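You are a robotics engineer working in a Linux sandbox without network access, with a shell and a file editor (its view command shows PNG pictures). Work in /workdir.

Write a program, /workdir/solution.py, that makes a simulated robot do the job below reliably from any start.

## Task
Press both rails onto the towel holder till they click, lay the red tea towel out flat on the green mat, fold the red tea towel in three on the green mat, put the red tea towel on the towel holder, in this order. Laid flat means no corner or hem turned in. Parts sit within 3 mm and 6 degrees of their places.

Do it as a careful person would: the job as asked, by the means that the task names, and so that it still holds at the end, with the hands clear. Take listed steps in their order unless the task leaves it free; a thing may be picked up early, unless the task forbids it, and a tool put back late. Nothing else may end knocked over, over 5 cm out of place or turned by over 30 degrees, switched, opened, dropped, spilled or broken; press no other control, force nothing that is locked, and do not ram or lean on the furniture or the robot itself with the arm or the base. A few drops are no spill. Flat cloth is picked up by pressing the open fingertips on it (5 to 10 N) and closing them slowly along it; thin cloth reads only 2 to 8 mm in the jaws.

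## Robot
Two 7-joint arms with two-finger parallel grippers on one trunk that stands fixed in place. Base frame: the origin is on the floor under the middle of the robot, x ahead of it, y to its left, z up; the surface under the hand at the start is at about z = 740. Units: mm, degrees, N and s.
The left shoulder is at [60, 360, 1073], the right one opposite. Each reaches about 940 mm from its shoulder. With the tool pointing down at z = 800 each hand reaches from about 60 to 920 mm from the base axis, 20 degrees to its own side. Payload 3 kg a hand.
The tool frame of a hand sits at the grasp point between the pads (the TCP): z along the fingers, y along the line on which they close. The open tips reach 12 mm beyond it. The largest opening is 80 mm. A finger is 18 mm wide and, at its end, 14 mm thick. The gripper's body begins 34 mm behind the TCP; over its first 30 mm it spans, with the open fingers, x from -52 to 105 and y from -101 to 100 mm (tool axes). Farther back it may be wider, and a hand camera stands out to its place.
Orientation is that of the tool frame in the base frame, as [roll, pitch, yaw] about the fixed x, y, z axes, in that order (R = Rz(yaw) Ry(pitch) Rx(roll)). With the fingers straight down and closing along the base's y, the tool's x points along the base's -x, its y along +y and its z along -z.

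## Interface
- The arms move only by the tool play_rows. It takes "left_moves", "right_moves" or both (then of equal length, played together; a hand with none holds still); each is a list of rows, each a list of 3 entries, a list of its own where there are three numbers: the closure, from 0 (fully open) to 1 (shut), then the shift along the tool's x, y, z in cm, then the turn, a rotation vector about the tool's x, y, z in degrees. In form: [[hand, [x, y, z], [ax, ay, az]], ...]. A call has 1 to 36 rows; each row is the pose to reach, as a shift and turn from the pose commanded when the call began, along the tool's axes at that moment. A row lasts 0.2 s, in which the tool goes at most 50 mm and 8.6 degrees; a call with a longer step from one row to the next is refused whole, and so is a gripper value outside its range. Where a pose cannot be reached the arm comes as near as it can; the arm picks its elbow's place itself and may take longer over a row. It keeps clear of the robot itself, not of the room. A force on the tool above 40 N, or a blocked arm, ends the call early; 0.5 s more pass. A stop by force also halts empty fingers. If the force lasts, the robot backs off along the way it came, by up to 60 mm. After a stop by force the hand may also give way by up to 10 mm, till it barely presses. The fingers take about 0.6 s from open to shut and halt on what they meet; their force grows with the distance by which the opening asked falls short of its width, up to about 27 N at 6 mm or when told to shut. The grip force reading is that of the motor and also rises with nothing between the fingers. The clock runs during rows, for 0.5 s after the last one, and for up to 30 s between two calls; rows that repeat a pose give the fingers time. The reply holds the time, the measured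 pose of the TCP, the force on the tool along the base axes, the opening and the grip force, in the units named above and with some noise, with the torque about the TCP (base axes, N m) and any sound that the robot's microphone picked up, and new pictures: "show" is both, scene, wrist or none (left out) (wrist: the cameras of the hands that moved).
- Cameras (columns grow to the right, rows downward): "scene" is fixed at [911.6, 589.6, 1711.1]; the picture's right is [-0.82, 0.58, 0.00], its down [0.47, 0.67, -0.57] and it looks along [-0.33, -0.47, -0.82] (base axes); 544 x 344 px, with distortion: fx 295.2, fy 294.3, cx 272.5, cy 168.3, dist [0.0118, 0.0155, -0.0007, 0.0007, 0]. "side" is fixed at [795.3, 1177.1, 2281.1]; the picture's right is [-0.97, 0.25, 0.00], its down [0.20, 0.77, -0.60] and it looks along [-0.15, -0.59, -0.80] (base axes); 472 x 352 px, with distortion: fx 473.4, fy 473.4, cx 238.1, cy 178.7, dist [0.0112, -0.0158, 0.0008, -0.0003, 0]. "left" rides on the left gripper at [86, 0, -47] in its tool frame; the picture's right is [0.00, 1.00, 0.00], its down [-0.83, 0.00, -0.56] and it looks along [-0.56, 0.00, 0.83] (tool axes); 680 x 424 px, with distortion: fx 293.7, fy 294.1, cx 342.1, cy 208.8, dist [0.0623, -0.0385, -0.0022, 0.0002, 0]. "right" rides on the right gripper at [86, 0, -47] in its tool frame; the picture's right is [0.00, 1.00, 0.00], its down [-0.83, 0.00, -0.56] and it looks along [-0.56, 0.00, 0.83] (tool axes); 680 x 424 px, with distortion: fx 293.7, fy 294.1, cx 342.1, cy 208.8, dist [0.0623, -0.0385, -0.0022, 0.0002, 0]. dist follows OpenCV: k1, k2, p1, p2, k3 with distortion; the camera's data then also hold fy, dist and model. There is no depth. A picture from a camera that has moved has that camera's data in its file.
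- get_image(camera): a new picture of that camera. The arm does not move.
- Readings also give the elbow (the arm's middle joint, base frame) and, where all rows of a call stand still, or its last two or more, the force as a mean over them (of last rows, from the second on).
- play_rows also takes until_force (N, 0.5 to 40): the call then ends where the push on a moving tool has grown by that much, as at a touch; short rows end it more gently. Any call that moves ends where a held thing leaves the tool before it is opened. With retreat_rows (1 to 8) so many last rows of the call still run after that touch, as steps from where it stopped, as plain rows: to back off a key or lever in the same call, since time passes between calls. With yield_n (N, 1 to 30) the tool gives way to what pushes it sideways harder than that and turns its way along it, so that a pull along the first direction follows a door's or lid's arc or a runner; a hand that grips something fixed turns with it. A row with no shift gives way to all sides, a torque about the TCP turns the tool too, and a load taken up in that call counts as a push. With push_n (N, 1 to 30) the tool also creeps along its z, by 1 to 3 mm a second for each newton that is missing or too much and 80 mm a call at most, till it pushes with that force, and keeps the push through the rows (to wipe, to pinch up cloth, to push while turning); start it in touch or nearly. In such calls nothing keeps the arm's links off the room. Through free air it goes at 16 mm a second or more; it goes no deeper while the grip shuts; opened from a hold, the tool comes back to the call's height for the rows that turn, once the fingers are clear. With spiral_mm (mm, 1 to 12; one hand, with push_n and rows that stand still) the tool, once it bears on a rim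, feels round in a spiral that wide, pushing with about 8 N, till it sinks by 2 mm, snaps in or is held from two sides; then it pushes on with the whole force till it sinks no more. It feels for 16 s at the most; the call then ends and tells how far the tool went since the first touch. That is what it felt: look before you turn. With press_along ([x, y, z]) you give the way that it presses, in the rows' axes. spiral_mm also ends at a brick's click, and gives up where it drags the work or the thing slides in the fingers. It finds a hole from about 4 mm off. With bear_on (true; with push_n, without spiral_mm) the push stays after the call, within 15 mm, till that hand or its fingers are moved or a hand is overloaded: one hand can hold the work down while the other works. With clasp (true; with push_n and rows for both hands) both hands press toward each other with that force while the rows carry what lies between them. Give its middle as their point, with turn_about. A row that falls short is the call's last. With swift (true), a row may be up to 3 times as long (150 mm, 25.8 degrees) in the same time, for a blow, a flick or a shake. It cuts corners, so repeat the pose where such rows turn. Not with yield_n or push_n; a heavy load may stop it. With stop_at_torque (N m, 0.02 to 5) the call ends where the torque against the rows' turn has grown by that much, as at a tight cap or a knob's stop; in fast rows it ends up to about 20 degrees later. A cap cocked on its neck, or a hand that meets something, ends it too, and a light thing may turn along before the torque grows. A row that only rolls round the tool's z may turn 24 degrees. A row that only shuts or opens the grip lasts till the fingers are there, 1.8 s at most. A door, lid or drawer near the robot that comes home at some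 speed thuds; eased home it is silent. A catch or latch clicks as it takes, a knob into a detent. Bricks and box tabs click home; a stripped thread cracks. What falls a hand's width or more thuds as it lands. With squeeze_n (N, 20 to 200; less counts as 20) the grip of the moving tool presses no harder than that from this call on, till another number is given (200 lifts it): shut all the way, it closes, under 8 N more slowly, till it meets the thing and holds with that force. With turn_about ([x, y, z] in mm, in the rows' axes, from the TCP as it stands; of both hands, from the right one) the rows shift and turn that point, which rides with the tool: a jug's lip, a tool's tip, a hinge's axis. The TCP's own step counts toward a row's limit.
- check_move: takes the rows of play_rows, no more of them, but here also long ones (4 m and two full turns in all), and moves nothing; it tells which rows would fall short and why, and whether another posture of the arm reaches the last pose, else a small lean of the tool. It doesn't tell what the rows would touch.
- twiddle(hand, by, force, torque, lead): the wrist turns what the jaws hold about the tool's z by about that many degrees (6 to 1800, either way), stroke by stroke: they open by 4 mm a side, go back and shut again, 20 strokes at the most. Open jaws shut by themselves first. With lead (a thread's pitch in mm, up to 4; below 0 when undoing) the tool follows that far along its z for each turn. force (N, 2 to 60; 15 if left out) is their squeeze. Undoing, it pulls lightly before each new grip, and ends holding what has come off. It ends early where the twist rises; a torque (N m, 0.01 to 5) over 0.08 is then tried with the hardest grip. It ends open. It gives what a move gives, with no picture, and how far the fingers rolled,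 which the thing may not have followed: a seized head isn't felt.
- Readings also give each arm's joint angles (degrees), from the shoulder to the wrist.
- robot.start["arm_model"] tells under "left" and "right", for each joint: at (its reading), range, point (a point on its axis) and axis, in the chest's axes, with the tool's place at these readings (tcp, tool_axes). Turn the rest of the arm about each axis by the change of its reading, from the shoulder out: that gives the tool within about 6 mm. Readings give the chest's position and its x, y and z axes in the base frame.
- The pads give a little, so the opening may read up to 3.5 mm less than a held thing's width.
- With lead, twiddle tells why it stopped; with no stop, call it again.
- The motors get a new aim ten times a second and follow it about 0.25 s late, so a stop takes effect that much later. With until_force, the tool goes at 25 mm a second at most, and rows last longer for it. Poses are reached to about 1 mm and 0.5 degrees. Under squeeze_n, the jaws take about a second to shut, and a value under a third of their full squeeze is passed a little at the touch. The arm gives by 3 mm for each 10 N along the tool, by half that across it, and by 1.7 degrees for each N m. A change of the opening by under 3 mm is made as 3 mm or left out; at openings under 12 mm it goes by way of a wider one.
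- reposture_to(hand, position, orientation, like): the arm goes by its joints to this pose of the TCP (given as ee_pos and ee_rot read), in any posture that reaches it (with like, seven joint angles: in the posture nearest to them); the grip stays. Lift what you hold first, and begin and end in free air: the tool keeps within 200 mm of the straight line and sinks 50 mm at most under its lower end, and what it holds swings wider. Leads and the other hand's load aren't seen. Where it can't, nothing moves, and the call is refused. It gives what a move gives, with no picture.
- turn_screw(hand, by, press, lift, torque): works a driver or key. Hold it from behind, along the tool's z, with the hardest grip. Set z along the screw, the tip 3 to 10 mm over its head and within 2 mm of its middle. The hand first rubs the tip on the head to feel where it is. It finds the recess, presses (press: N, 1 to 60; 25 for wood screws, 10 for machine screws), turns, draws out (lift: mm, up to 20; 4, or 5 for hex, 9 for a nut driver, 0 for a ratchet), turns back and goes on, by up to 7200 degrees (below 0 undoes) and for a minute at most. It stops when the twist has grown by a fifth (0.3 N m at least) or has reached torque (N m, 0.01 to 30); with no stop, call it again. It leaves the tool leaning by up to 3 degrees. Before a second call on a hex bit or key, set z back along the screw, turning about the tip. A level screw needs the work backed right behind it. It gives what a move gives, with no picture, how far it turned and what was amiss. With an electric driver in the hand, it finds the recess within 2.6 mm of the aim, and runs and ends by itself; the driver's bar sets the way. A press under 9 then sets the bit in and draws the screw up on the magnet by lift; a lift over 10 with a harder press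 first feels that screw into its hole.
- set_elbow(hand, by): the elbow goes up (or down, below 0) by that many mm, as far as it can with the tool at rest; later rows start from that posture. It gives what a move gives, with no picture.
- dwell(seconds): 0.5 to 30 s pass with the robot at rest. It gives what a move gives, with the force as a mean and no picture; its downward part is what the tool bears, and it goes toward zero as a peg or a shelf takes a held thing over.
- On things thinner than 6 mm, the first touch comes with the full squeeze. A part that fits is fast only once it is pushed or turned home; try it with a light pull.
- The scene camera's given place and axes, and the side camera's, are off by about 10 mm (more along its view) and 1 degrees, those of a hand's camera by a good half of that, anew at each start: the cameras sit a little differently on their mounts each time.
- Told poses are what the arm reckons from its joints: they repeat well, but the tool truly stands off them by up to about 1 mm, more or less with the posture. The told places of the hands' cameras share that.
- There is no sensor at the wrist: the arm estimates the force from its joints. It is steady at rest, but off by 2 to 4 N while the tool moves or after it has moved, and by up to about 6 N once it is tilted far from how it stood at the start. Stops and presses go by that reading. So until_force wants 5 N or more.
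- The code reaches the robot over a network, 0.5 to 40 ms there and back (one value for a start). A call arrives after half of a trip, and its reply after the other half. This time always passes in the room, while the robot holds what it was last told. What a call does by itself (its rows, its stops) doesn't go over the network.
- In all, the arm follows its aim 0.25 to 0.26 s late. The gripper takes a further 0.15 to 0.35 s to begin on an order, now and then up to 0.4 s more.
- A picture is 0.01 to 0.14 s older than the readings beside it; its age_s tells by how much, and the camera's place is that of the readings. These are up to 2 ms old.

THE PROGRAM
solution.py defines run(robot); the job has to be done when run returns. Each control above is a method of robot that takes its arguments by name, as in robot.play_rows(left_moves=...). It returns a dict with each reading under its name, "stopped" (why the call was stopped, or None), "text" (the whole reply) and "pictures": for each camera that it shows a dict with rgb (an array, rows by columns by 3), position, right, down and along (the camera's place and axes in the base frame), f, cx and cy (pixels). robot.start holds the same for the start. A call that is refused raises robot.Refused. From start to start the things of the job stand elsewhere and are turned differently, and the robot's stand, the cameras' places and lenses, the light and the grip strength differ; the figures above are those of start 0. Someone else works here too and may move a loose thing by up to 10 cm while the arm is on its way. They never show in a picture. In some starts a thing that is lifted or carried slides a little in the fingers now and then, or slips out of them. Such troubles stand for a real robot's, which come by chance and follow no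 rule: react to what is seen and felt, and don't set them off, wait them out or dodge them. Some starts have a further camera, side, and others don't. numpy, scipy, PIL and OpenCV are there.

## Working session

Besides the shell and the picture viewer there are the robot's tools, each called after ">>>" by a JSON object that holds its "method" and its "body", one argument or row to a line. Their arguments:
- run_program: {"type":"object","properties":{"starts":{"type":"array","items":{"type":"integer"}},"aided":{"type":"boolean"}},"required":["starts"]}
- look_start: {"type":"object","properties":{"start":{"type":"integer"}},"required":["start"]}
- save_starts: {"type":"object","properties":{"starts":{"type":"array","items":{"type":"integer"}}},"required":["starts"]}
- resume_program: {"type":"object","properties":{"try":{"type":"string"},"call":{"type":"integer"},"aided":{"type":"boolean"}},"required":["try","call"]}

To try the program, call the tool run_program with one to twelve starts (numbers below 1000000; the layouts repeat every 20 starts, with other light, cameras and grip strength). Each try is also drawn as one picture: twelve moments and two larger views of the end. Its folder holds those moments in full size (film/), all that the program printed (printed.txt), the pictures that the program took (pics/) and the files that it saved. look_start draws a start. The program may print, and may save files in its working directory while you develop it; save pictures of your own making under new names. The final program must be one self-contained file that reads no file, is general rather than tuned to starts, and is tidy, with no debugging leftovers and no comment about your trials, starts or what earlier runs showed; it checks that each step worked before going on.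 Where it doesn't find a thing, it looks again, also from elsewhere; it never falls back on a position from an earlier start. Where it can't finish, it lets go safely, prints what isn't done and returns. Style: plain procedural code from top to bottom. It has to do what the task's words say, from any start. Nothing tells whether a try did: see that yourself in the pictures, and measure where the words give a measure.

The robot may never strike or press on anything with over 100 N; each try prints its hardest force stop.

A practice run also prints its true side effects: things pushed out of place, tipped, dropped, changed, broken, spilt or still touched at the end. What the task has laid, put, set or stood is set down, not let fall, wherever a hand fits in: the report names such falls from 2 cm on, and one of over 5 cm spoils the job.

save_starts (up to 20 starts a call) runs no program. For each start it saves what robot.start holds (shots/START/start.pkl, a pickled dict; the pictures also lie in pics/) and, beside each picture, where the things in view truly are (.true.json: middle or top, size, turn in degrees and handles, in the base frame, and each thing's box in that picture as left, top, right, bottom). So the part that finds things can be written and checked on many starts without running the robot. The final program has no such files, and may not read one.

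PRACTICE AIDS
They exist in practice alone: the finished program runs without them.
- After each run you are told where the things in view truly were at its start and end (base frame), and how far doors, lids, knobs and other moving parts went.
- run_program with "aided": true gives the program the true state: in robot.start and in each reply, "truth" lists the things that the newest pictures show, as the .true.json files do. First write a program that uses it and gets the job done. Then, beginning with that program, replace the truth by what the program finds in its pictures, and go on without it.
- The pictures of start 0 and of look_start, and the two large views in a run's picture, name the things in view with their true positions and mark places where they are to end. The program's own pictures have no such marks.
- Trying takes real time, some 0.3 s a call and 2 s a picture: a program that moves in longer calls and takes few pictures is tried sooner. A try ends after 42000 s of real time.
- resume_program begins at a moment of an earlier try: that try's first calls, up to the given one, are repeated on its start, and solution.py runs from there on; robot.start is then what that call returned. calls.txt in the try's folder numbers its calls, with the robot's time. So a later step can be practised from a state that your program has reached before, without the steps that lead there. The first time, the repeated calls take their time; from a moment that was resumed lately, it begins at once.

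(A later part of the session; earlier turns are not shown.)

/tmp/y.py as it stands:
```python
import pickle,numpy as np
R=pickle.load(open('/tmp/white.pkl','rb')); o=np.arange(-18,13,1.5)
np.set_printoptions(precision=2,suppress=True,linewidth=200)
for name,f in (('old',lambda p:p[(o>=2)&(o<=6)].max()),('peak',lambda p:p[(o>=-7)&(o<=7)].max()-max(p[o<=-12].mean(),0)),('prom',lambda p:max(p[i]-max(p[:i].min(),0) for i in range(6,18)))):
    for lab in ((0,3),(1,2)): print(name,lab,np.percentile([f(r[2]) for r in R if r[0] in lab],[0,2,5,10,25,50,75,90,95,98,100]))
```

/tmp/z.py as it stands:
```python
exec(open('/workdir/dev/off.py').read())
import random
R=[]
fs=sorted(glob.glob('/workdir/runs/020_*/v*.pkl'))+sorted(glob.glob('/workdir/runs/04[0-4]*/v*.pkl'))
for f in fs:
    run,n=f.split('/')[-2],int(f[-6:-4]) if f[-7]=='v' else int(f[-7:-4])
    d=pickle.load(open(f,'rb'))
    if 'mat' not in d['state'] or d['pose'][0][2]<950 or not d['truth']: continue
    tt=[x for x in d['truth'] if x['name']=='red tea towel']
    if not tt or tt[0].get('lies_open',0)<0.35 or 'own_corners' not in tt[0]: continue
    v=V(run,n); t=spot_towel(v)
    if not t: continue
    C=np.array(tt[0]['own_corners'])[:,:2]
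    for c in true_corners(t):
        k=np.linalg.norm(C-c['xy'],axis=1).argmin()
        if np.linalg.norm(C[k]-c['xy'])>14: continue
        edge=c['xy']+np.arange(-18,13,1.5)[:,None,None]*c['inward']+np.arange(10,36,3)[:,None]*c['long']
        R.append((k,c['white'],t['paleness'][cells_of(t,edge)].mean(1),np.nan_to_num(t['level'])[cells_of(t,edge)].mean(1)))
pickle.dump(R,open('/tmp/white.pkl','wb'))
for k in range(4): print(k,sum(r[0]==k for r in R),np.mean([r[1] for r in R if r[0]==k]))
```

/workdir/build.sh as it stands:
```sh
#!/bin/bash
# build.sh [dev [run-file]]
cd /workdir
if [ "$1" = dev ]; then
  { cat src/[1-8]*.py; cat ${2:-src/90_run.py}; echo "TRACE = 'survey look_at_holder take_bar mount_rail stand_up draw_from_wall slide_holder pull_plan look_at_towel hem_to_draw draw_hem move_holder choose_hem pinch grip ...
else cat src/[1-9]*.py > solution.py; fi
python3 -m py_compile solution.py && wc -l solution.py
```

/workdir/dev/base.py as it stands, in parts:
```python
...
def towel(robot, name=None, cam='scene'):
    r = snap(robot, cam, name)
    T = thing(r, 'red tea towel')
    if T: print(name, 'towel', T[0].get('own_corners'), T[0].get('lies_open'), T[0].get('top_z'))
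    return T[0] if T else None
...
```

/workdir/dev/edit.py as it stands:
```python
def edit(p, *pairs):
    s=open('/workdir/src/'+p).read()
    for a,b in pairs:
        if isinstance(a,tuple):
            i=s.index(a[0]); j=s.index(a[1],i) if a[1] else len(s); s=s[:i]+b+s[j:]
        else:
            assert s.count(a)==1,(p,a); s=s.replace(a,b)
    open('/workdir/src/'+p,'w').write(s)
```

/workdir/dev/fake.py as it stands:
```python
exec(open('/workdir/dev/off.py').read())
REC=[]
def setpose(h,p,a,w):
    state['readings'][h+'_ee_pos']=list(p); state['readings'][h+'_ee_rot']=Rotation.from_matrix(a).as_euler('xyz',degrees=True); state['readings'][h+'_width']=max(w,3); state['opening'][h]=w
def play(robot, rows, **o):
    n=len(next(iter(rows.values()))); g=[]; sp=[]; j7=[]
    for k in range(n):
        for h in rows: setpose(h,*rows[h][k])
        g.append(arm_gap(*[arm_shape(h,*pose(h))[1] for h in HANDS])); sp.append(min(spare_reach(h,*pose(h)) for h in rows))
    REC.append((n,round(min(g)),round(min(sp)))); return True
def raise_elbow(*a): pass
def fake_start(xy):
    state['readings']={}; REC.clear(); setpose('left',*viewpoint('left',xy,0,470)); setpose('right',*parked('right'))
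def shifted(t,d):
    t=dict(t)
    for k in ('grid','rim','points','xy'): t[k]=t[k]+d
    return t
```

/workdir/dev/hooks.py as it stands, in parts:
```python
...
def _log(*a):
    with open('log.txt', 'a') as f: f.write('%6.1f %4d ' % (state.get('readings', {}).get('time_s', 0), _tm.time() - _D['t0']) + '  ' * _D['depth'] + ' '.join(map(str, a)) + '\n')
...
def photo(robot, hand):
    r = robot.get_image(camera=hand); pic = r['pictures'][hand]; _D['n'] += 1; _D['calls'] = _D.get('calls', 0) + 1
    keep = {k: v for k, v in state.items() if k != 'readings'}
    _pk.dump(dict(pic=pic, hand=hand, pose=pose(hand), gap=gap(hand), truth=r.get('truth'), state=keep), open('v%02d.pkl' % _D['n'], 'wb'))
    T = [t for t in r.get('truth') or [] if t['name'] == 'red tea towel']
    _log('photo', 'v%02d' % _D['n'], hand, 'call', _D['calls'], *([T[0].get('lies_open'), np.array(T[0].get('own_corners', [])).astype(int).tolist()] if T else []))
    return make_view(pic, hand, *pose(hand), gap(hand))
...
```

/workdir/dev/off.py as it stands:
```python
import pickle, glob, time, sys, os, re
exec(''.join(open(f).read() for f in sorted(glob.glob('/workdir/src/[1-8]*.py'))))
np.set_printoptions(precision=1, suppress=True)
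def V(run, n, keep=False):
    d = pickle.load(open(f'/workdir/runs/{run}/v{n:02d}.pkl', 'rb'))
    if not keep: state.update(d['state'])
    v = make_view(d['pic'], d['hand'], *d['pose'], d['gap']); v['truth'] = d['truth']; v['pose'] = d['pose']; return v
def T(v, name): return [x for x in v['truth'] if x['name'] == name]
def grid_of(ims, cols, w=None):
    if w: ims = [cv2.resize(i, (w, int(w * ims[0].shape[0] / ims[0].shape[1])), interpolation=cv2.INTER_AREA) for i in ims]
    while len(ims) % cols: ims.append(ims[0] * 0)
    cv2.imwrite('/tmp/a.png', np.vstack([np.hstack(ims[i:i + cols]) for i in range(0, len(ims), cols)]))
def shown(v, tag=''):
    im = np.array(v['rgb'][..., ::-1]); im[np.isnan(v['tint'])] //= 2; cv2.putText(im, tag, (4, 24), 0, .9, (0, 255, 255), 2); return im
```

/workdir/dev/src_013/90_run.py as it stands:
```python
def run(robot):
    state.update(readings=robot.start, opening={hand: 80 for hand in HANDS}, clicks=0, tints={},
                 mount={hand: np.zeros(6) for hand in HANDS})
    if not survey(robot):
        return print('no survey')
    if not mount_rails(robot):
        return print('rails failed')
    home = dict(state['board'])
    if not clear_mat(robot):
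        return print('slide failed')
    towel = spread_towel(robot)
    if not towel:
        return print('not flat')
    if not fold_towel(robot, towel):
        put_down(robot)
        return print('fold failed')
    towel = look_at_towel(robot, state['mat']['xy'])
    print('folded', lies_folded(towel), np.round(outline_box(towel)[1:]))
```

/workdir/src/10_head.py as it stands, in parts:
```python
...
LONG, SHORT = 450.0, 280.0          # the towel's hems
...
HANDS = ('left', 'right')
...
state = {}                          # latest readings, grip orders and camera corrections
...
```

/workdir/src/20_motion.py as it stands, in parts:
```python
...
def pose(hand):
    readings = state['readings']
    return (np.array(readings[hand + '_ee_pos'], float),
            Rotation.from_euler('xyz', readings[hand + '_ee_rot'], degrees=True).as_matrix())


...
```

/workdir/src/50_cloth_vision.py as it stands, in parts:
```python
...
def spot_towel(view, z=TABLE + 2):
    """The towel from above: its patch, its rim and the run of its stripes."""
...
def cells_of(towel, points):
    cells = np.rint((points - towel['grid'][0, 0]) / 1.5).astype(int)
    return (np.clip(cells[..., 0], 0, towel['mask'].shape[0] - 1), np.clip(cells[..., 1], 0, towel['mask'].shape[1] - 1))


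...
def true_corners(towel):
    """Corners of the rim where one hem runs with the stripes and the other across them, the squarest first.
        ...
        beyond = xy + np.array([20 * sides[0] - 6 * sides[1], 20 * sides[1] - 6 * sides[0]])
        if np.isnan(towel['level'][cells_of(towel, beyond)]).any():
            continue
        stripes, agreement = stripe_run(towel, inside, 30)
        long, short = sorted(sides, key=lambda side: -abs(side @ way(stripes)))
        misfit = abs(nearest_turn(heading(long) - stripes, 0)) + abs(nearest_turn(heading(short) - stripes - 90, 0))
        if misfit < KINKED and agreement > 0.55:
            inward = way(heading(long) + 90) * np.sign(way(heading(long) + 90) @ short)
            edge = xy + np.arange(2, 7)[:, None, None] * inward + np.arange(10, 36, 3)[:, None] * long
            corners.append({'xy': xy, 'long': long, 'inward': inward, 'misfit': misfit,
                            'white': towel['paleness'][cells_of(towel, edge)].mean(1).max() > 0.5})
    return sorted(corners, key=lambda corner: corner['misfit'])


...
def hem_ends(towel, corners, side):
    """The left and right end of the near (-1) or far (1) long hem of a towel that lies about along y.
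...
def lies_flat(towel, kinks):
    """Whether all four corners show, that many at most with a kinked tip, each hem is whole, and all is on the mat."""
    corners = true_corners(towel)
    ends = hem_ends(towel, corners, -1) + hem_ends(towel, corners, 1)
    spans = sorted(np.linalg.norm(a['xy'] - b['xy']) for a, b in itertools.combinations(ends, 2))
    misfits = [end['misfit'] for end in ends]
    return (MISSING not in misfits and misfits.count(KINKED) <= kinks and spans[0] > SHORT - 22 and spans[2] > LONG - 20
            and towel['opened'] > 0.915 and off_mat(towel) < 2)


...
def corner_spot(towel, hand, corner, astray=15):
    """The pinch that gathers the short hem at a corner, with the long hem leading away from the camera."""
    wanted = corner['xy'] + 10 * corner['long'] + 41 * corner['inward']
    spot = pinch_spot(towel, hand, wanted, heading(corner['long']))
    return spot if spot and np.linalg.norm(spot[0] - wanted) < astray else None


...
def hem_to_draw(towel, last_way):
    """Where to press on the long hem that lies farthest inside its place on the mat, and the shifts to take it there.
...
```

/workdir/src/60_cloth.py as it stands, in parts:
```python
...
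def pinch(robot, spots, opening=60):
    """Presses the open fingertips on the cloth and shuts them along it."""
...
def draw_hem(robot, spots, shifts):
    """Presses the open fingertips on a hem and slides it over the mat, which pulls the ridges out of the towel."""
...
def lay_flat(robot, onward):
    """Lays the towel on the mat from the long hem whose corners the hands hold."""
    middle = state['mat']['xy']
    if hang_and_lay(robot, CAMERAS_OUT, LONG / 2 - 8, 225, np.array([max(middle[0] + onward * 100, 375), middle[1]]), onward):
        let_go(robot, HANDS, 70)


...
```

```bash
cd /workdir; cat >> /tmp/y.py <<'E'
f=lambda p:max(p[i]-max(p[:i].min(),0) for i in range(6,18))
print(o)
for r in R:
    if (f(r[2])>0.25)!=(r[0] in (0,3)): print(r[0],r[2])
print()
for r in [r for r in R if r[0] in (0,3) and not r[1]][:8]: print(r[0],r[2])
E
python3 /tmp/y.py | tail -n +7
```

```text
[-18.  -16.5 -15.  -13.5 -12.  -10.5  -9.   -7.5  -6.   -4.5  -3.   -1.5   0.    1.5   3.    4.5   6.    7.5   9.   10.5  12. ]
2 [-0.08 -0.07 -0.02  0.04  0.09  0.15  0.21  0.26  0.33  0.37  0.39  0.29  0.08  0.    0.    0.    0.01  0.02  0.03  0.02 -0.  ]
2 [-0.26 -0.24 -0.18 -0.15 -0.09 -0.01  0.06  0.15  0.23  0.3   0.33  0.27  0.09  0.02  0.01  0.02  0.02  0.02  0.02  0.02  0.01]
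2 [4.41 4.39 4.37 0.91 0.47 0.45 0.44 0.45 0.49 0.52 0.61 0.86 1.12 1.23 1.19 0.98 0.62 0.27 0.09 0.05 0.04]
2 [ 0.35  0.35  0.35  0.35  0.34  0.32  0.3   0.27  0.22  0.09 -0.09 -0.16 -0.08  0.    0.01  0.02  0.09  0.35  0.65  0.9   0.99]
2 [ 0.35  0.35  0.34  0.33  0.33  0.31  0.3   0.27  0.22  0.16  0.1   0.08  0.05  0.01 -0.    0.02  0.16  0.44  0.77  0.98  1.08]
2 [ 0.27  0.29  0.31  0.32  0.32  0.28  0.17  0.03 -0.12 -0.29 -0.24 -0.12  0.13  0.18  0.32  0.39  0.3   0.14 -0.09 -0.24 -0.29]
0 [ 0.49  0.49  0.49  0.47  0.47  0.45  0.44  0.42  0.41  0.39  0.35  0.28  0.19  0.12  0.05  0.01 -0.02 -0.02 -0.03 -0.02  0.  ]
1 [ 0.23  0.14  0.05 -0.01 -0.07 -0.05  0.23  0.62  0.84  0.88  0.8   0.53  0.13 -0.1  -0.12 -0.1  -0.09 -0.05 -0.03 -0.    0.02]
2 [ 2.18  2.17  2.16  2.15  2.13  2.1   2.06  0.19  0.05 -0.05 -0.08 -0.07 -0.1  -0.15 -0.09  0.26  0.71  0.98  1.05  0.99  0.74]
0 [ 0.94  0.91  0.89  0.86  0.84  0.82  0.8   0.79  0.77  0.69  0.55  0.35  0.12 -0.05 -0.14 -0.15 -0.12 -0.09 -0.05 -0.03 -0.01]
1 [ 0.21  0.22  0.22  0.21  0.21  0.18  0.14  0.09  0.01  0.    0.22  0.41  0.46  0.37  0.25  0.13  0.04 -0.02 -0.04 -0.06 -0.03]

3 [ 0.43  0.42  0.4   0.39  0.36  0.33  0.3   0.32  0.45  0.66  0.88  0.93  0.77  0.42  0.11 -0.03 -0.08 -0.07 -0.06 -0.04 -0.04]
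3 [0.39 0.39 0.38 0.38 0.37 0.36 0.36 0.42 0.6  0.81 0.85 0.65 0.41 0.2  0.1  0.06 0.05 0.03 0.01 0.   0.01]
0 [ 0.57  0.55  0.53  0.49  0.44  0.38  0.36  0.42  0.6   0.78  0.81  0.67  0.42  0.13 -0.12 -0.2  -0.2  -0.18 -0.14 -0.07  0.01]
3 [0.89 0.45 0.44 0.42 0.4  0.36 0.32 0.35 0.56 0.82 1.   0.99 0.78 0.5  0.28 0.14 0.08 0.07 0.06 0.06 0.06]
0 [ 0.49  0.49  0.49  0.47  0.47  0.45  0.44  0.42  0.41  0.39  0.35  0.28  0.19  0.12  0.05  0.01 -0.02 -0.02 -0.03 -0.02  0.  ]
0 [ 2.36  0.52  0.53  0.53  0.51  0.49  0.47  0.48  0.56  0.72  0.88  0.94  0.82  0.59  0.32  0.11  0.   -0.02 -0.02 -0.03 -0.03]
3 [ 0.65  0.64  0.63  0.62  0.59  0.56  0.55  0.6   0.72  0.87  0.93  0.9   0.76  0.52  0.29  0.09 -0.01 -0.04 -0.05 -0.04 -0.03]
0 [ 0.48  0.48  0.48  0.49  0.52  0.6   0.69  0.8   0.83  0.79  0.64  0.42  0.21  0.08  0.01 -0.02 -0.01  0.    0.03  0.06  0.08]
```

```bash
cd /workdir; python3 - <<'E'
exec(open('dev/edit.py').read())
edit('50_cloth_vision.py',
 (("            edge = xy + np.arange(2, 7)","    return sorted(corners"), '''            across = xy + np.arange(-12, 6)[:, None, None] * inward + np.arange(10, 36, 3)[:, None] * long
            paleness = towel['paleness'][cells_of(towel, across)].mean(1)
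            corners.append({'xy': xy, 'long': long, 'inward': inward, 'misfit': misfit,
                            'white': (paleness - np.maximum(np.minimum.accumulate(paleness), 0)).max() > 0.3})
'''),
 ("spans[0] > SHORT - 22 and spans[2] > LONG - 20","spans[0] > SHORT - 26 and spans[2] > LONG - 22"))
E
python3 /tmp/z.py
cat >> dev/hooks.py <<'E'
_hl2 = hang_and_lay
def hang_and_lay(robot, *a):
    r = _hl2(robot, *a); _log('LANDED'); photo(robot, 'left'); photo(robot, 'right'); return r
E
cat > /tmp/y.py <<'E'
exec(open('/workdir/dev/fake.py').read())
v=V('044_start14',4); state['rails']=[]; state['popped']=False; t0=spot_towel(v); m0=state['mat']['xy'].copy(); b0=state['board']['xy'].copy()
t1=spot_towel(V('044_start14',1,True))
for m in ((420,-55),(470,-105),(470,45),(520,-5),(620,45),(620,-105)):
    d=np.array(m)-m0; state['mat']['xy']=m0+d; state['board']['xy']=b0+d
    for side in (-1,1):
        t=shifted(t1,d); fake_start(m0+d)
        spots = {hand: corner_spot(t, hand, end, 70) for hand, end in zip(HANDS, hem_ends(t, true_corners(t), side))}
        pinch(None,spots,56); a=list(REC); REC.clear(); lay_flat(None,side); b=list(REC)
        t=shifted(t1,d+[side*45,0]); fake_start(m0+d); dr=hem_to_draw(t,side); draw_hem(None,*dr)
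        print(m,side,[(min(r[1] for r in x),min(r[2] for r in x)) for x in (a,b,REC)], np.round(pose('right')[0]), np.round(pose('right')[1][:,2],2))
E
python3 /tmp/y.py
```

```text
0 85 0.9764705882352941
1 64 0.03125
2 83 0.060240963855421686
3 65 1.0Traceback (most recent call last):
  File "/tmp/y.py", line 9, in <module>
    pinch(None,spots,56); a=list(REC); REC.clear(); lay_flat(None,side); b=list(REC)
    ~~~~~^^^^^^^^^^^^^^^
  File "<string>", line 1162, in pinch
  File "<string>", line 1154, in touch_down
  File "<string>", line 314, in go
  File "<string>", line 270, in unroll
KeyError: 'left_joint angles'
```

```bash
cd /workdir; echo "def unroll(*a): return False" >> dev/fake.py; python3 /tmp/y.py
```

```text
(420, -55) -1 [(108, 8), (173, 10), (102, 81)] [ 548. -211.  835.] [ 0. -0. -1.]
(420, -55) 1 [(150, 81), (208, 10), (107, -4)] [ 288. -213.  835.] [-0.3 -0.  -0.9]
(470, -105) -1 [(110, 29), (166, 3), (102, 35)] [ 598. -261.  835.] [ 0. -0. -1.]
(470, -105) 1 [(146, 35), (203, 20), (107, 5)] [ 337. -264.  835.] [-0.3 -0.  -1. ]
(470, 45) -1 [(143, 33), (172, 11), (102, 99)] [ 598. -111.  835.] [ 0. -0. -1.]
(470, 45) 1 [(182, 100), (201, 12), (107, 28)] [ 336. -114.  835.] [-0.2 -0.  -1. ]
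(520, -5) -1 [(134, 48), (171, 44), (102, 54)] [ 648. -161.  835.] [ 0. -0. -1.]
(520, -5) 1 [(162, 40), (196, 26), (107, 64)] [ 386. -164.  835.] [-0.2 -0.  -1. ]
(620, 45) -1 [(187, 55), (176, 31), (102, 48)] [ 748. -111.  835.] [ 0. -0. -1.]
(620, 45) 1 [(184, 43), (187, 89), (107, 65)] [ 484. -114.  835.] [-0.  0. -1.]
(620, -105) -1 [(158, 47), (176, 13), (102, 23)] [ 748. -261.  835.] [ 0. -0. -1.]
(620, -105) 1 [(156, 47), (189, 71), (107, 47)] [ 485. -264.  835.] [-0.1 -0.  -1. ]
```

```bash
cd /workdir; { echo "LIMIT = 7500"; cat src/90_run.py; } > /tmp/run_dev.py; ./build.sh dev /tmp/run_dev.py; python3 -m pyflakes solution.py 2>/dev/null | head; cp -r src dev/src_045
```

```text
1587 solution.py
```

>>> {"method": "run_program", "body": {
  "starts": [40,41,42,44,46,47,49,50,52,53,58,59],
  "aided": true
}}

```text
start 40: the program ran to its end; ended at 836 s after 364 calls; force stops 1, the hardest at 59 N; side effects: th towel is still touched; picture: runs/045_start40/film.png
truly, at the start (base frame, mm): towel holder middle [476.0, -335.0, 754.0], turned 130.0 degrees; side rail middle [453.0, -307.0, 778.0], turned 130.0 degrees; side rail middle [499.0, -363.0, 778.0], turned 130.0 degrees; red tea towel middle [442.0, 367.0, 762.0], its own corners [[473.0, 348.0, 741.0], [506.0, 261.0, 742.0], [362.0, 409.0, 741.0], [508.0, 469.0, 742.0]], 21% lying open; green mat top [470.0, -5.0, 740.0], turned -90.0 degrees; towel holder top [476.0, -335.0, 754.0], turned 130.0 degrees
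truly, at the end (base frame, mm): towel holder middle [489.0, -439.0, 754.0], turned 133.0 degrees; side rail middle [421.0, -366.0, 778.0], turned 133.0 degrees; side rail middle [558.0, -512.0, 778.0], turned 133.0 degrees; red tea towel middle [441.0, 30.0, 747.0], its own corners [[436.0, 293.0, 746.0], [545.0, 155.0, 741.0], [427.0, -219.0, 741.0], [566.0, -111.0, 747.0]], 49% lying open; green mat top [470.0, -5.0, 740.0], turned -90.0 degrees
^^^^^^
  File "solution.py", line 228, in let_go
    play(robot, {hand: [(position, axes, opening)] for hand, (position, axes) in here.items()})
    ~~~~^^^^^^^^^^^^^^^^^^^^^^^^^^^^^^^^^^^^^^^^^^^^^^^^^^^^^^^^^^^^^^^^^^^^^^^^^^^^^^^^^^^^^^^
  File "solution.py", line 1571, in play
    if _tm.time() - _D['t0'] > LIMIT: raise Late()
                                      ^^^^^^^^^^^^
<run_path>.Late

start 41: the program ran to its end; ended at 880 s after 408 calls; force stops 0; side effects: none; picture: runs/045_start41/film.png
truly, at the start (base frame, mm): towel holder middle [644.0, -203.0, 754.0], turned -129.0 degrees; side rail middle [621.0, -231.0, 778.0], turned -129.0 degrees; side rail middle [666.0, -175.0, 778.0], turned -129.0 degrees; red tea towel middle [497.0, 426.0, 763.0], its own corners [[532.0, 392.0, 741.0], [559.0, 303.0, 766.0], [416.0, 449.0, 741.0], [535.0, 562.0, 741.0]], 25% lying open; green mat top [620.0, 45.0, 740.0], turned -90.0 degrees; towel holder top [644.0, -203.0, 754.0], turned -129.0 degrees
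truly, at the end (base frame, mm): towel holder middle [635.0, -388.0, 754.0], turned -135.0 degrees; side rail middle [564.0, -459.0, 778.0], turned -135.0 degrees; side rail middle [706.0, -318.0, 778.0], turned -135.0 degrees; red tea towel middle [659.0, 47.0, 743.0], its own corners [[755.0, -166.0, 743.0], [583.0, -154.0, 741.0], [523.0, 257.0, 741.0], [771.0, 269.0, 746.0]], 82% lying open; green mat top [620.0, 45.0, 740.0], turned -90.0 degrees; towel holder top [635.0, -388.0, 754.0], turned -135.0 degrees
st=1, **route_between(goals))
  File "solution.py", line 213, in travel
    if not play(robot, {hand: poses[:36] for hand, poses in rows.items()}, **named):
           ~~~~^^^^^^^^^^^^^^^^^^^^^^^^^^^^^^^^^^^^^^^^^^^^^^^^^^^^^^^^^^^^^^^^^^^^
  File "solution.py", line 1571, in play
    if _tm.time() - _D['t0'] > LIMIT: raise Late()
                                      ^^^^^^^^^^^^
<run_path>.Late

start 42: the program ran to its end; ended at 488 s after 228 calls; force stops 0; side effects: none; picture: runs/045_start42/film.png
truly, at the start (base frame, mm): towel holder middle [544.0, -363.0, 754.0], turned 1.0 degrees; side rail middle [580.0, -362.0, 778.0], turned 1.0 degrees; side rail middle [508.0, -364.0, 778.0], turned 1.0 degrees; red tea towel middle [531.0, 269.0, 763.0], its own corners [[555.0, 244.0, 741.0], [612.0, 171.0, 765.0], [433.0, 248.0, 741.0], [553.0, 396.0, 741.0]], 23% lying open; green mat top [570.0, -55.0, 740.0], turned -90.0 degrees; towel holder top [544.0, -363.0, 754.0], turned 1.0 degrees
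truly, at the end (base frame, mm): towel holder middle [543.0, -361.0, 754.0], turned 2.0 degrees; side rail middle [643.0, -358.0, 778.0], turned 2.0 degrees; side rail middle [443.0, -363.0, 778.0], turned 2.0 degrees; red tea towel middle [529.0, -349.0, 760.0], its own corners [[463.0, -477.0, 769.0], [479.0, -212.0, 760.0], [608.0, -239.0, 755.0], [600.0, -440.0, 755.0]], 32% lying open; green mat top [570.0, -55.0, 740.0], turned -90.0 degrees; towel holder top [543.0, -361.0, 754.0], turned 2.0 degrees
Done: both rails clicked on, the towel folded in three and on the holder.

start 44: the program ran to its end; ended at 829 s after 374 calls; force stops 4, the hardest at 65 N; side effects: none; picture: runs/045_start44/film.png
truly, at the start (base frame, mm): towel holder middle [503.0, -437.0, 754.0], turned 73.0 degrees; side rail middle [514.0, -403.0, 778.0], turned 73.0 degrees; side rail middle [492.0, -471.0, 778.0], turned 73.0 degrees; red tea towel middle [451.0, 271.0, 762.0], its own corners [[490.0, 251.0, 741.0], [549.0, 195.0, 766.0], [346.0, 327.0, 741.0], [422.0, 402.0, 741.0]], 25% lying open; green mat top [470.0, -105.0, 740.0], turned -90.0 degrees; towel holder top [503.0, -437.0, 754.0], turned 73.0 degrees
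truly, at the end (base frame, mm): towel holder middle [543.0, -573.0, 754.0], turned 70.0 degrees; side rail middle [578.0, -479.0, 778.0], turned 70.0 degrees; side rail middle [508.0, -666.0, 778.0], turned 70.0 degrees; red tea towel middle [476.0, 195.0, 750.0], its own corners [[523.0, 446.0, 743.0], [424.0, 287.0, 773.0], [431.0, -31.0, 741.0], [522.0, 29.0, 776.0]], 48% lying open; green mat top [470.0, -105.0, 740.0], turned -90.0 degrees; towel holder top [543.0, -573.0, 754.0], turned 70.0 degrees
st=1, **route_between(goals))
  File "solution.py", line 213, in travel
    if not play(robot, {hand: poses[:36] for hand, poses in rows.items()}, **named):
           ~~~~^^^^^^^^^^^^^^^^^^^^^^^^^^^^^^^^^^^^^^^^^^^^^^^^^^^^^^^^^^^^^^^^^^^^
  File "solution.py", line 1571, in play
    if _tm.time() - _D['t0'] > LIMIT: raise Late()
                                      ^^^^^^^^^^^^
<run_path>.Late

start 46: the program ran to its end; ended at 922 s after 436 calls; force stops 0; side effects: th towel is still touched; picture: runs/045_start46/film.png
truly, at the start (base frame, mm): towel holder middle [619.0, -375.0, 754.0], turned 7.0 degrees; side rail middle [654.0, -371.0, 778.0], turned 7.0 degrees; side rail middle [583.0, -379.0, 778.0], turned 7.0 degrees; red tea towel middle [620.0, 274.0, 760.0], its own corners [[651.0, 249.0, 741.0], [679.0, 159.0, 764.0], [536.0, 316.0, 742.0], [695.0, 393.0, 741.0]], 23% lying open; green mat top [620.0, -105.0, 740.0], turned -90.0 degrees; towel holder top [619.0, -375.0, 754.0], turned 7.0 degrees
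truly, at the end (base frame, mm): towel holder middle [570.0, -557.0, 754.0], turned 7.0 degrees; side rail middle [669.0, -545.0, 778.0], turned 7.0 degrees; side rail middle [470.0, -568.0, 778.0], turned 7.0 degrees; red tea towel middle [595.0, 212.0, 750.0], its own corners [[622.0, -16.0, 753.0], [613.0, 101.0, 753.0], [592.0, 442.0, 741.0], [637.0, 204.0, 760.0]], 36% lying open; green mat top [620.0, -105.0, 740.0], turned -90.0 degrees; towel holder top [570.0, -557.0, 754.0], turned 7.0 degrees
^^^^^^^^^^^^^^^^^^^^^^^^^^^^^
  File "solution.py", line 213, in travel
    if not play(robot, {hand: poses[:36] for hand, poses in rows.items()}, **named):
           ~~~~^^^^^^^^^^^^^^^^^^^^^^^^^^^^^^^^^^^^^^^^^^^^^^^^^^^^^^^^^^^^^^^^^^^^
  File "solution.py", line 1571, in play
    if _tm.time() - _D['t0'] > LIMIT: raise Late()
                                      ^^^^^^^^^^^^
<run_path>.Late

start 47: the program ran to its end; ended at 888 s after 442 calls; force stops 0; side effects: th towel is still touched; picture: runs/045_start47/film.png
truly, at the start (base frame, mm): towel holder middle [583.0, -304.0, 754.0], turned 60.0 degrees; side rail middle [601.0, -273.0, 778.0], turned 60.0 degrees; side rail middle [565.0, -335.0, 778.0], turned 60.0 degrees; red tea towel middle [558.0, 433.0, 764.0], its own corners [[584.0, 412.0, 741.0], [638.0, 341.0, 762.0], [479.0, 461.0, 772.0], [617.0, 555.0, 743.0]], 20% lying open; green mat top [570.0, 45.0, 740.0], turned -90.0 degrees; towel holder top [583.0, -304.0, 754.0], turned 60.0 degrees
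truly, at the end (base frame, mm): towel holder middle [601.0, -403.0, 754.0], turned 60.0 degrees; side rail middle [651.0, -317.0, 778.0], turned 60.0 degrees; side rail middle [550.0, -490.0, 778.0], turned 60.0 degrees; red tea towel middle [587.0, 306.0, 751.0], its own corners [[504.0, 416.0, 741.0], [567.0, 418.0, 741.0], [586.0, 166.0, 742.0], [596.0, 140.0, 742.0]], 29% lying open; green mat top [570.0, 45.0, 740.0], turned -90.0 degrees; towel holder top [601.0, -403.0, 754.0], turned 60.0 degrees
^^^^^^^^^^^^^^^^^^^^^^^^^^^^^
  File "solution.py", line 213, in travel
    if not play(robot, {hand: poses[:36] for hand, poses in rows.items()}, **named):
           ~~~~^^^^^^^^^^^^^^^^^^^^^^^^^^^^^^^^^^^^^^^^^^^^^^^^^^^^^^^^^^^^^^^^^^^^
  File "solution.py", line 1571, in play
    if _tm.time() - _D['t0'] > LIMIT: raise Late()
                                      ^^^^^^^^^^^^
<run_path>.Late

start 49: the program ran to its end; ended at 773 s after 347 calls; force stops 2, the hardest at 58 N; side effects: none; picture: runs/045_start49/film.png
truly, at the start (base frame, mm): towel holder middle [501.0, -381.0, 754.0], turned 109.0 degrees; side rail middle [489.0, -347.0, 778.0], turned 109.0 degrees; side rail middle [512.0, -415.0, 778.0], turned 109.0 degrees; red tea towel middle [413.0, 270.0, 761.0], its own corners [[447.0, 247.0, 741.0], [498.0, 170.0, 763.0], [280.0, 293.0, 743.0], [431.0, 401.0, 741.0]], 25% lying open; green mat top [470.0, -105.0, 740.0], turned -90.0 degrees; towel holder top [501.0, -381.0, 754.0], turned 109.0 degrees
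truly, at the end (base frame, mm): towel holder middle [508.0, -382.0, 754.0], turned 113.0 degrees; side rail middle [468.0, -290.0, 778.0], turned 113.0 degrees; side rail middle [547.0, -474.0, 778.0], turned 113.0 degrees; red tea towel middle [528.0, -389.0, 761.0], its own corners [[583.0, -277.0, 755.0], [391.0, -387.0, 755.0], [460.0, -499.0, 788.0], [667.0, -374.0, 757.0]], 32% lying open; green mat top [470.0, -105.0, 740.0], turned -90.0 degrees; towel holder top [508.0, -382.0, 754.0], turned 113.0 degrees
Done: both rails clicked on, the towel folded in three and on the holder.

start 50: the program ran to its end; ended at 872 s after 394 calls; force stops 1, the hardest at 90 N; side effects: th towel is still touched; picture: runs/045_start50/film.png
truly, at the start (base frame, mm): towel holder middle [537.0, -440.0, 754.0], turned -147.0 degrees; side rail middle [507.0, -460.0, 778.0], turned -147.0 degrees; side rail middle [567.0, -421.0, 778.0], turned -147.0 degrees; red tea towel middle [449.0, 265.0, 762.0], its own corners [[494.0, 266.0, 741.0], [554.0, 182.0, 776.0], [328.0, 277.0, 745.0], [466.0, 401.0, 757.0]], 24% lying open; green mat top [520.0, -55.0, 740.0], turned -90.0 degrees; towel holder top [537.0, -440.0, 754.0], turned -147.0 degrees
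truly, at the end (base frame, mm): towel holder middle [515.0, -482.0, 754.0], turned -150.0 degrees; side rail middle [428.0, -532.0, 778.0], turned -151.0 degrees; side rail middle [602.0, -433.0, 778.0], turned -150.0 degrees; red tea towel middle [504.0, 262.0, 751.0], its own corners [[532.0, 80.0, 741.0], [535.0, 84.0, 746.0], [485.0, 439.0, 743.0], [464.0, 297.0, 758.0]], 33% lying open; green mat top [520.0, -55.0, 740.0], turned -90.0 degrees; towel holder top [515.0, -482.0, 754.0], turned -150.0 degrees
^^^^^^^^^^^^^^^^^^^^^^^^^^^^^
  File "solution.py", line 213, in travel
    if not play(robot, {hand: poses[:36] for hand, poses in rows.items()}, **named):
           ~~~~^^^^^^^^^^^^^^^^^^^^^^^^^^^^^^^^^^^^^^^^^^^^^^^^^^^^^^^^^^^^^^^^^^^^
  File "solution.py", line 1571, in play
    if _tm.time() - _D['t0'] > LIMIT: raise Late()
                                      ^^^^^^^^^^^^
<run_path>.Late

start 52: the program ran to its end; ended at 867 s after 405 calls; force stops 2, the hardest at 50 N; side effects: th towel is still touched; picture: runs/045_start52/film.png
truly, at the start (base frame, mm): towel holder middle [562.0, -341.0, 754.0], turned 146.0 degrees; side rail middle [532.0, -321.0, 778.0], turned 146.0 degrees; side rail middle [592.0, -361.0, 778.0], turned 146.0 degrees; red tea towel middle [402.0, 374.0, 758.0], its own corners [[442.0, 362.0, 741.0], [510.0, 282.0, 762.0], [331.0, 378.0, 741.0], [459.0, 480.0, 750.0]], 26% lying open; green mat top [470.0, 45.0, 740.0], turned -90.0 degrees; towel holder top [562.0, -341.0, 754.0], turned 146.0 degrees
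truly, at the end (base frame, mm): towel holder middle [581.0, -382.0, 754.0], turned 149.0 degrees; side rail middle [495.0, -331.0, 778.0], turned 149.0 degrees; side rail middle [667.0, -433.0, 778.0], turned 149.0 degrees; red tea towel middle [505.0, -32.0, 1087.0], its own corners [[540.0, -49.0, 868.0], [475.0, -86.0, 888.0], [446.0, -41.0, 1245.0], [488.0, -69.0, 1272.0]], 8% lying open; green mat top [470.0, 45.0, 740.0], turned -90.0 degrees; towel holder top [581.0, -382.0, 754.0], turned 149.0 degrees
^^^^^^^^^^^^^^^^^^^^^^^^^^^^^
  File "solution.py", line 213, in travel
    if not play(robot, {hand: poses[:36] for hand, poses in rows.items()}, **named):
           ~~~~^^^^^^^^^^^^^^^^^^^^^^^^^^^^^^^^^^^^^^^^^^^^^^^^^^^^^^^^^^^^^^^^^^^^
  File "solution.py", line 1571, in play
    if _tm.time() - _D['t0'] > LIMIT: raise Late()
                                      ^^^^^^^^^^^^
<run_path>.Late

start 53: the program ran to its end; ended at 872 s after 391 calls; force stops 1, the hardest at 58 N; side effects: th towel is still touched; picture: runs/045_start53/film.png
truly, at the start (base frame, mm): towel holder middle [524.0, -316.0, 754.0], turned -15.0 degrees; side rail middle [559.0, -325.0, 778.0], turned -15.0 degrees; side rail middle [489.0, -307.0, 778.0], turned -15.0 degrees; red tea towel middle [456.0, 335.0, 761.0], its own corners [[495.0, 308.0, 742.0], [518.0, 218.0, 765.0], [355.0, 441.0, 742.0], [490.0, 457.0, 742.0]], 27% lying open; green mat top [520.0, -5.0, 740.0], turned -90.0 degrees; towel holder top [524.0, -316.0, 754.0], turned -15.0 degrees
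truly, at the end (base frame, mm): towel holder middle [632.0, -445.0, 754.0], turned -12.0 degrees; side rail middle [730.0, -466.0, 778.0], turned -12.0 degrees; side rail middle [535.0, -424.0, 778.0], turned -12.0 degrees; red tea towel middle [481.0, -64.0, 1134.0], its own corners [[523.0, -49.0, 1059.0], [508.0, -111.0, 989.0], [482.0, -156.0, 1068.0], [543.0, -85.0, 1065.0]], 12% lying open; green mat top [520.0, -5.0, 740.0], turned -90.0 degrees; towel holder top [632.0, -445.0, 754.0], turned -12.0 degrees
^^^^^^^^^^^^^^^^^^^^^^^^^^^^^
  File "solution.py", line 213, in travel
    if not play(robot, {hand: poses[:36] for hand, poses in rows.items()}, **named):
           ~~~~^^^^^^^^^^^^^^^^^^^^^^^^^^^^^^^^^^^^^^^^^^^^^^^^^^^^^^^^^^^^^^^^^^^^
  File "solution.py", line 1571, in play
    if _tm.time() - _D['t0'] > LIMIT: raise Late()
                                      ^^^^^^^^^^^^
<run_path>.Late

start 58: the program ran to its end; ended at 457 s after 207 calls; force stops 4, the hardest at 54 N; side effects: none; picture: runs/045_start58/film.png
truly, at the start (base frame, mm): towel holder middle [449.0, -381.0, 754.0], turned -29.0 degrees; side rail middle [480.0, -398.0, 778.0], turned -29.0 degrees; side rail middle [417.0, -363.0, 778.0], turned -29.0 degrees; red tea towel middle [305.0, 309.0, 763.0], its own corners [[337.0, 285.0, 741.0], [379.0, 213.0, 784.0], [225.0, 311.0, 743.0], [327.0, 470.0, 745.0]], 23% lying open; green mat top [420.0, -55.0, 740.0], turned -90.0 degrees; towel holder top [449.0, -381.0, 754.0], turned -29.0 degrees
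truly, at the end (base frame, mm): towel holder middle [441.0, -378.0, 754.0], turned -23.0 degrees; side rail middle [533.0, -417.0, 778.0], turned -23.0 degrees; side rail middle [350.0, -338.0, 778.0], turned -23.0 degrees; red tea towel middle [434.0, -364.0, 762.0], its own corners [[318.0, -436.0, 787.0], [445.0, -213.0, 758.0], [549.0, -293.0, 755.0], [441.0, -462.0, 755.0]], 31% lying open; green mat top [420.0, -55.0, 740.0], turned -90.0 degrees; towel holder top [441.0, -378.0, 754.0], turned -23.0 degrees
Done: both rails clicked on, the towel folded in three and on the holder.

start 59: the program ran to its end; ended at 842 s after 383 calls; force stops 0; side effects: th towel is still touched; picture: runs/045_start59/film.png
truly, at the start (base frame, mm): towel holder middle [687.0, -463.0, 754.0], turned -62.0 degrees; side rail middle [704.0, -495.0, 778.0], turned -62.0 degrees; side rail middle [670.0, -432.0, 778.0], turned -62.0 degrees; red tea towel middle [553.0, 328.0, 761.0], its own corners [[588.0, 309.0, 741.0], [636.0, 234.0, 742.0], [432.0, 404.0, 743.0], [603.0, 430.0, 752.0]], 25% lying open; green mat top [570.0, -55.0, 740.0], turned -90.0 degrees; towel holder top [687.0, -463.0, 754.0], turned -62.0 degrees
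truly, at the end (base frame, mm): towel holder middle [685.0, -502.0, 754.0], turned -60.0 degrees; side rail middle [735.0, -588.0, 778.0], turned -60.0 degrees; side rail middle [634.0, -416.0, 778.0], turned -60.0 degrees; red tea towel middle [524.0, -88.0, 1109.0], its own corners [[580.0, -86.0, 1260.0], [569.0, -81.0, 1289.0], [558.0, -118.0, 893.0], [605.0, -48.0, 955.0]], 9% lying open; green mat top [570.0, -55.0, 740.0], turned -90.0 degrees; towel holder top [685.0, -502.0, 754.0], turned -60.0 degrees
^^^^^^^^^^^^^^^^^^^^^^^^^^^^^
  File "solution.py", line 213, in travel
    if not play(robot, {hand: poses[:36] for hand, poses in rows.items()}, **named):
           ~~~~^^^^^^^^^^^^^^^^^^^^^^^^^^^^^^^^^^^^^^^^^^^^^^^^^^^^^^^^^^^^^^^^^^^^
  File "solution.py", line 1571, in play
    if _tm.time() - _D['t0'] > LIMIT: raise Late()
                                      ^^^^^^^^^^^^
<run_path>.Late
```

```bash
cd /workdir; cat dev/short.sh dev/towels.py; cat > dev/story.py <<'E'
import glob,re,sys,ast
for f in sorted(glob.glob('/workdir/runs/%s_*/log.txt'%sys.argv[1])):
    L=open(f).read().splitlines(); out=[]; last=''
    for i,l in enumerate(L):
        m=re.search(r'photo v(\d+) \w+ call \d+ ?([\d.]+)?',l)
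        if m: last='%s:%s'%(m.group(1),(m.group(2) or '')[1:])
        t=l.split()[1] if len(l.split())>1 else ''
        if '< look_at_towel' in l: out.append('['+last+']')
        elif '> open_out' in l: out.append('O')
        elif '< grip_corner' in l: out.append('c' if 'None' not in l.split('grip_corner')[1][:6] else '-')
        elif '< grip_tip' in l: out.append('t' if 'True' in l else 't!')
        elif '< hang_and_trail' in l: out.append('T!' if 'None' in l else 'T')
        elif '< hang_and_lay' in l: out.append('L' if 'True' in l else 'L!')
        elif '> lay_flat' in l: out.append('F'+('+' if '(1' in l else '<'))
        elif '> draw_hem' in l: out.append('D')
        elif '> fold_towel' in l: out.append('FOLD@'+t)
        elif '> carry_stack' in l: out.append('CARRY')
        elif '> move_holder' in l: out.append('MOVE@'+t)
        elif '< pinch False' in l: out.append('p!')
        elif '! call' in l and 'stopped' in l and 'until_force' not in l: out.append('STOP'+re.search(r'call (\d+)',l).group(1))
    print(f.split('/')[-2],' '.join(out)); print()
E
python3 dev/story.py 045
```

```text
#!/bin/bash
# short.sh run from-pattern count
awk -v p="$2" 'f||$0~p{f=1;print}' runs/$1/log.txt | grep -v -E "(> set_down|< set_down|> look_at|> take_bar|< look_at_towel|> lies_flat|< lies_flat False|> choose_hem|< pinch True|> smooth_out|< smooth_out)" | sed -E 's/stopped in row . \((right|left) hand\): the force on the tool changed by as much as was asked; the//; s/\{xy:[^}]*opened:([0-9.]+)[^}]*\}/T\1/; s/ \[\[.*\]\]$//; s/out of reach, approached as far as the arm can/OOR/; s/  +/ /g' | cut -c1-${4:-210} | head -${3:-60}
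# towels.py run [first] [count] [cols]: plan views of every towel photo
import sys; A=sys.argv[1:]
exec(open('/workdir/dev/off.py').read())
def planrgb(v, lo, hi, step):
    g = plan_grid(lo, hi, step); v['f32'] = np.asarray(v['rgb'], np.float32)
    im = np.nan_to_num(plan(v, 'f32', g, TABLE + 2))[::-1, ::-1, ::-1]
    return np.ascontiguousarray(np.clip(im * 1.25, 0, 255).astype(np.uint8))
def cell(run, n, step=2.7):
    v = V(run, n); m = state['mat']['xy']; lo, hi = m + [-240, -330], m + [260, 480]
    im = planrgb(v, lo, hi, step); px = lambda p: (int((hi[1] - p[1]) / step), int((hi[0] - p[0]) / step))
    tw = T(v, 'red tea towel') if v['truth'] else []
    if tw:
        for k, c in enumerate(tw[0]['own_corners']): cv2.putText(im, str(k), (px(c)[0] - 4, px(c)[1] + 4), 0, .45, (255, 255, 0), 1)
    cv2.putText(im, f"{run.split('start')[1]}:{n} {tw[0]['lies_open'] if tw else ''}", (3, 14), 0, .5, (0, 255, 255), 1)
    return im
if __name__ == '__main__':
    ims = []
    for run in A[0].split(','):
        L = open(f'/workdir/runs/{run}/log.txt').read(); L = L[max(L.find('look_at_towel'), 0):]
        ns = [int(x) for x in re.findall(r'photo v(\d+)', L)]
        a = int(A[1]) if len(A) > 1 else 0; c = int(A[2]) if len(A) > 2 else 99
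        ims += [cell(run, n) for n in ns[a:a + c]]
    grid_of(ims, int(A[3]) if len(A) > 3 else 5)
045_start40 MOVE@219 [14:.21] O - t T [16:.32] O - t T [18:.47] O t T [20:.27] O c T - t L - [25:.37] O c T - L - [30:.52] O t T [31:.42] O - t T [33:.33] O c T - t L - [38:.39] O t T [40:.39] F+ L [43:.3] O - T [45:.52] O STOP219 p! - t T [47:.44] O t T [49:.39] O - T [51:.34] O c T - t L c F+ L [58:.69] F< L [61:.78] D [62:.93] F+ L [65:.73] F< L [68:.84] D [69:.95] D [70:.96] O c T - t L

045_start41 MOVE@281 [21:.25] O - t T [23:.42] O - T [25:.37] O t T [27:.38] O - t T [29:.4] O - T [31:.41] O t T [32:.37] O - t T [34:.41] O - T [36:.39] O t T [38:.41] O - T [39:.39] O c T c F< L [43:.73] D [44:.89] F+ L [47:.78] D [48:.99] FOLD@5002 [49:.41] [50:.41] O c T - t L - [56:.28] O - T [58:.38] O t T [60:.43] O - t T [62:.37] O - t T [64:.33] O t T [66:.37] O c T - t L c F< L [73:.65] F+ L [76:.81] D [77:.82]

045_start42 MOVE@247 [15:.23] O c T c F< L [19:.74] F+ L [22:.73] F< L [25:.74] F+ L [28:.74] F< L [31:.75] D [32:.77] D [33:.77] O c T - t L c F+ L [40:.83] D [41:.97] FOLD@3276 [42:.35] MOVE@3745 [45:.35] CARRY [47:.32]

045_start44 MOVE@219 [15:.25] O STOP49 p! - STOP53 t T [17:.44] O - t T [19:.51] O t T [21:.37] O - t T [23:.33] O - t T [25:.45] O t T [27:.32] O - t T [29:.37] O c T - t L - [34:.43] O t T [36:.35] O - STOP176 t T [38:.31] O - t T [40:.37] O STOP201 t T [42:.38] O - t T [44:.39] O - t T [46:.38] O t T [48:.34] O c T - t L - [53:.32] p! [55:.32] F< L [59:.33] O c T - t L - [64:.33] F< L [68:.31] O t T [70:.34] O - t T [72:.47] O - T [74:.48] O

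045_start46 MOVE@220 [16:.23] O - t T [18:.33] O - t T [20:.52] O t T [22:.32] O c T - t L c F+ L [29:.75] F< L [32:.79] F< L [35:.62] F+ L [38:.71] F< L [41:.75] D [42:.82] D [43:.84] O c T - t L c F+ L [50:.74] F< L [53:.78] D [54:.9] D [55:.88] F+ L [58:.75] D [59:.87] D [60:.84] F< L [63:.75] D [64:.94] F+ L [67:.75] F< L [70:.75] D [71:.74] O - T [73:.5] O c T - L - [79:.55] O t T [81:.41] O - T [83:.41] O - t T [85:.32] O t T [87:.36] O - t T [89:.39] O -

045_start47 MOVE@853 [18:.2] O - T [20:.2] O - t T [22:.38] O t T [23:.31] O c T - t L c F+ L [30:.66] F< L [33:.67] F+ L [36:.67] F< L [39:.73] F+ L [42:.74] D [43:.76] O - T [44:.37] O - t T [45:.43] O t T [47:.45] F< L [50:.36] O - t T [51:.4] F< L [55:.33] F< L [59:.31] O - T [60:.3] F< L [64:.36] O t T [65:.32] O - t T [67:.31] O - t T [69:.32] F+ L [72:.33] O t T [74:.31] O

045_start49 MOVE@227 [14:.25] O - t T [16:.38] O - t T [18:.34] O t T [20:.21] O - t T [22:.23] O - t T [24:.37] O t T [26:.45] O c T c F< L [30:.64] F+ L [33:.56] O c T - t L c F< L [40:.73] F+ L [43:.75] D [44:.92] STOP215 F< L [47:.77] D [48:.82] D STOP234 [49:.82] O c T - t L - [54:.6] F+ L [57:.72] F< L [60:.74] D [61:.97] D [62:.98] FOLD@5968 [63:.35] MOVE@6147 [66:.35] CARRY [67:.35] CARRY [69:.32]

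045_start50 MOVE@267 [13:.24] O - t T [15:.4] O - t T [17:.43] O t T [19:.23] O - t T [21:.26] O - t T [23:.48] O STOP110 t T [25:.33] O - T [27:.42] O - t T [29:.34] O t T [31:.44] O c T - t L - [36:.44] O - T [38:.4] O t T [40:.35] O - t T [42:.34] O c T - t L c F+ L [49:.81] D [50:.98] F< L [53:.73] F+ L [56:.8] D [57:.97] FOLD@5748 [58:.4] [59:.4] O c T - L - [64:.45] O - T [66:.42] O t T [68:.37] O - t T [70:.48] O - T [72:.34] O t T [74:.35] O

045_start52 MOVE@224 [14:.26] O - STOP48 t T [15:.39] O c T - t L - [21:.51] O t T [23:.42] O c T - t L - STOP119 STOP121 [29:.44] F< L STOP134 STOP137 [33:.63] STOP141 F+ L STOP150 [36:.83] F< L STOP163 STOP165 [40:.71] F+ L STOP178 [43:.64] F+ L! STOP192 [47:.27] O - t T [49:.3] O t T [51:.33] O - t T [53:.33] O - t T [54:.38] O t T [56:.36] O - t T [58:.27] O - t T [60:.33] O t T [62:.44] O - T [63:.39] O - t T [64:.35] O t T [65:.45] O - t T [66:.38] O - t T [68:.32] O t T [69:.43] O - T [71:.37] O - t T [72:.34] O t T [73:.31] O - t T [75:.32] O -

045_start53 MOVE@254 [14:.27] O c T - t L - [20:.49] F< L [23:.57] F+ L [26:.86] D [27:.99] FOLD@1567 STOP118 [28:.43] [29:.43] O c T - t L c F+ L [36:.85] D [37:.98] STOP172 p! [38:.97] D [39:.98] FOLD@3057 [40:.4] [41:.4] O c T - t L - [46:.37] O c T - t L - [51:.47] F< L [54:.61] F< L [57:.5] O t T [58:.37] O - t T [59:.42] O - t T [61:.37] O t T [63:.44] O - t T [65:.42] O c T - t L c F< L [72:.42] O - t T [74:.32] O - t T [76:.4] O t

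045_start58 STOP29 MOVE@253 [16:.23] O - STOP59 t T [18:.35] O - T [20:.37] F+ L [23:.36] O t T [25:.36] O c T - t L - [30:.6] F+ L [33:.77] D [34:.98] D STOP156 [35:.98] STOP161 p! [36:.98] D STOP165 [37:.98] D [38:.97] FOLD@2789 [39:.35] MOVE@3010 [41:.35] CARRY [43:.31]

045_start59 MOVE@249 [14:.25] O - T [16:.33] O - t T [18:.42] O t T [20:.4] O c T - t L c F+ L [27:.84] D [28:.97] FOLD@2080 [29:.41] [30:.41] O c T - t L - [36:.33] O - t T [38:.24] O t T [40:.34] O c T - t L - [46:.36] O - t T [48:.44] O t T [50:.41] O - t T [52:.44] O - t T [54:.32] O t T [56:.34] O - t T [58:.37] O - T [60:.36] O t T [62:.49] O c T - t L - [67:.37] O c T - t L - [73:.4] O t T [75:.38] O - t
```

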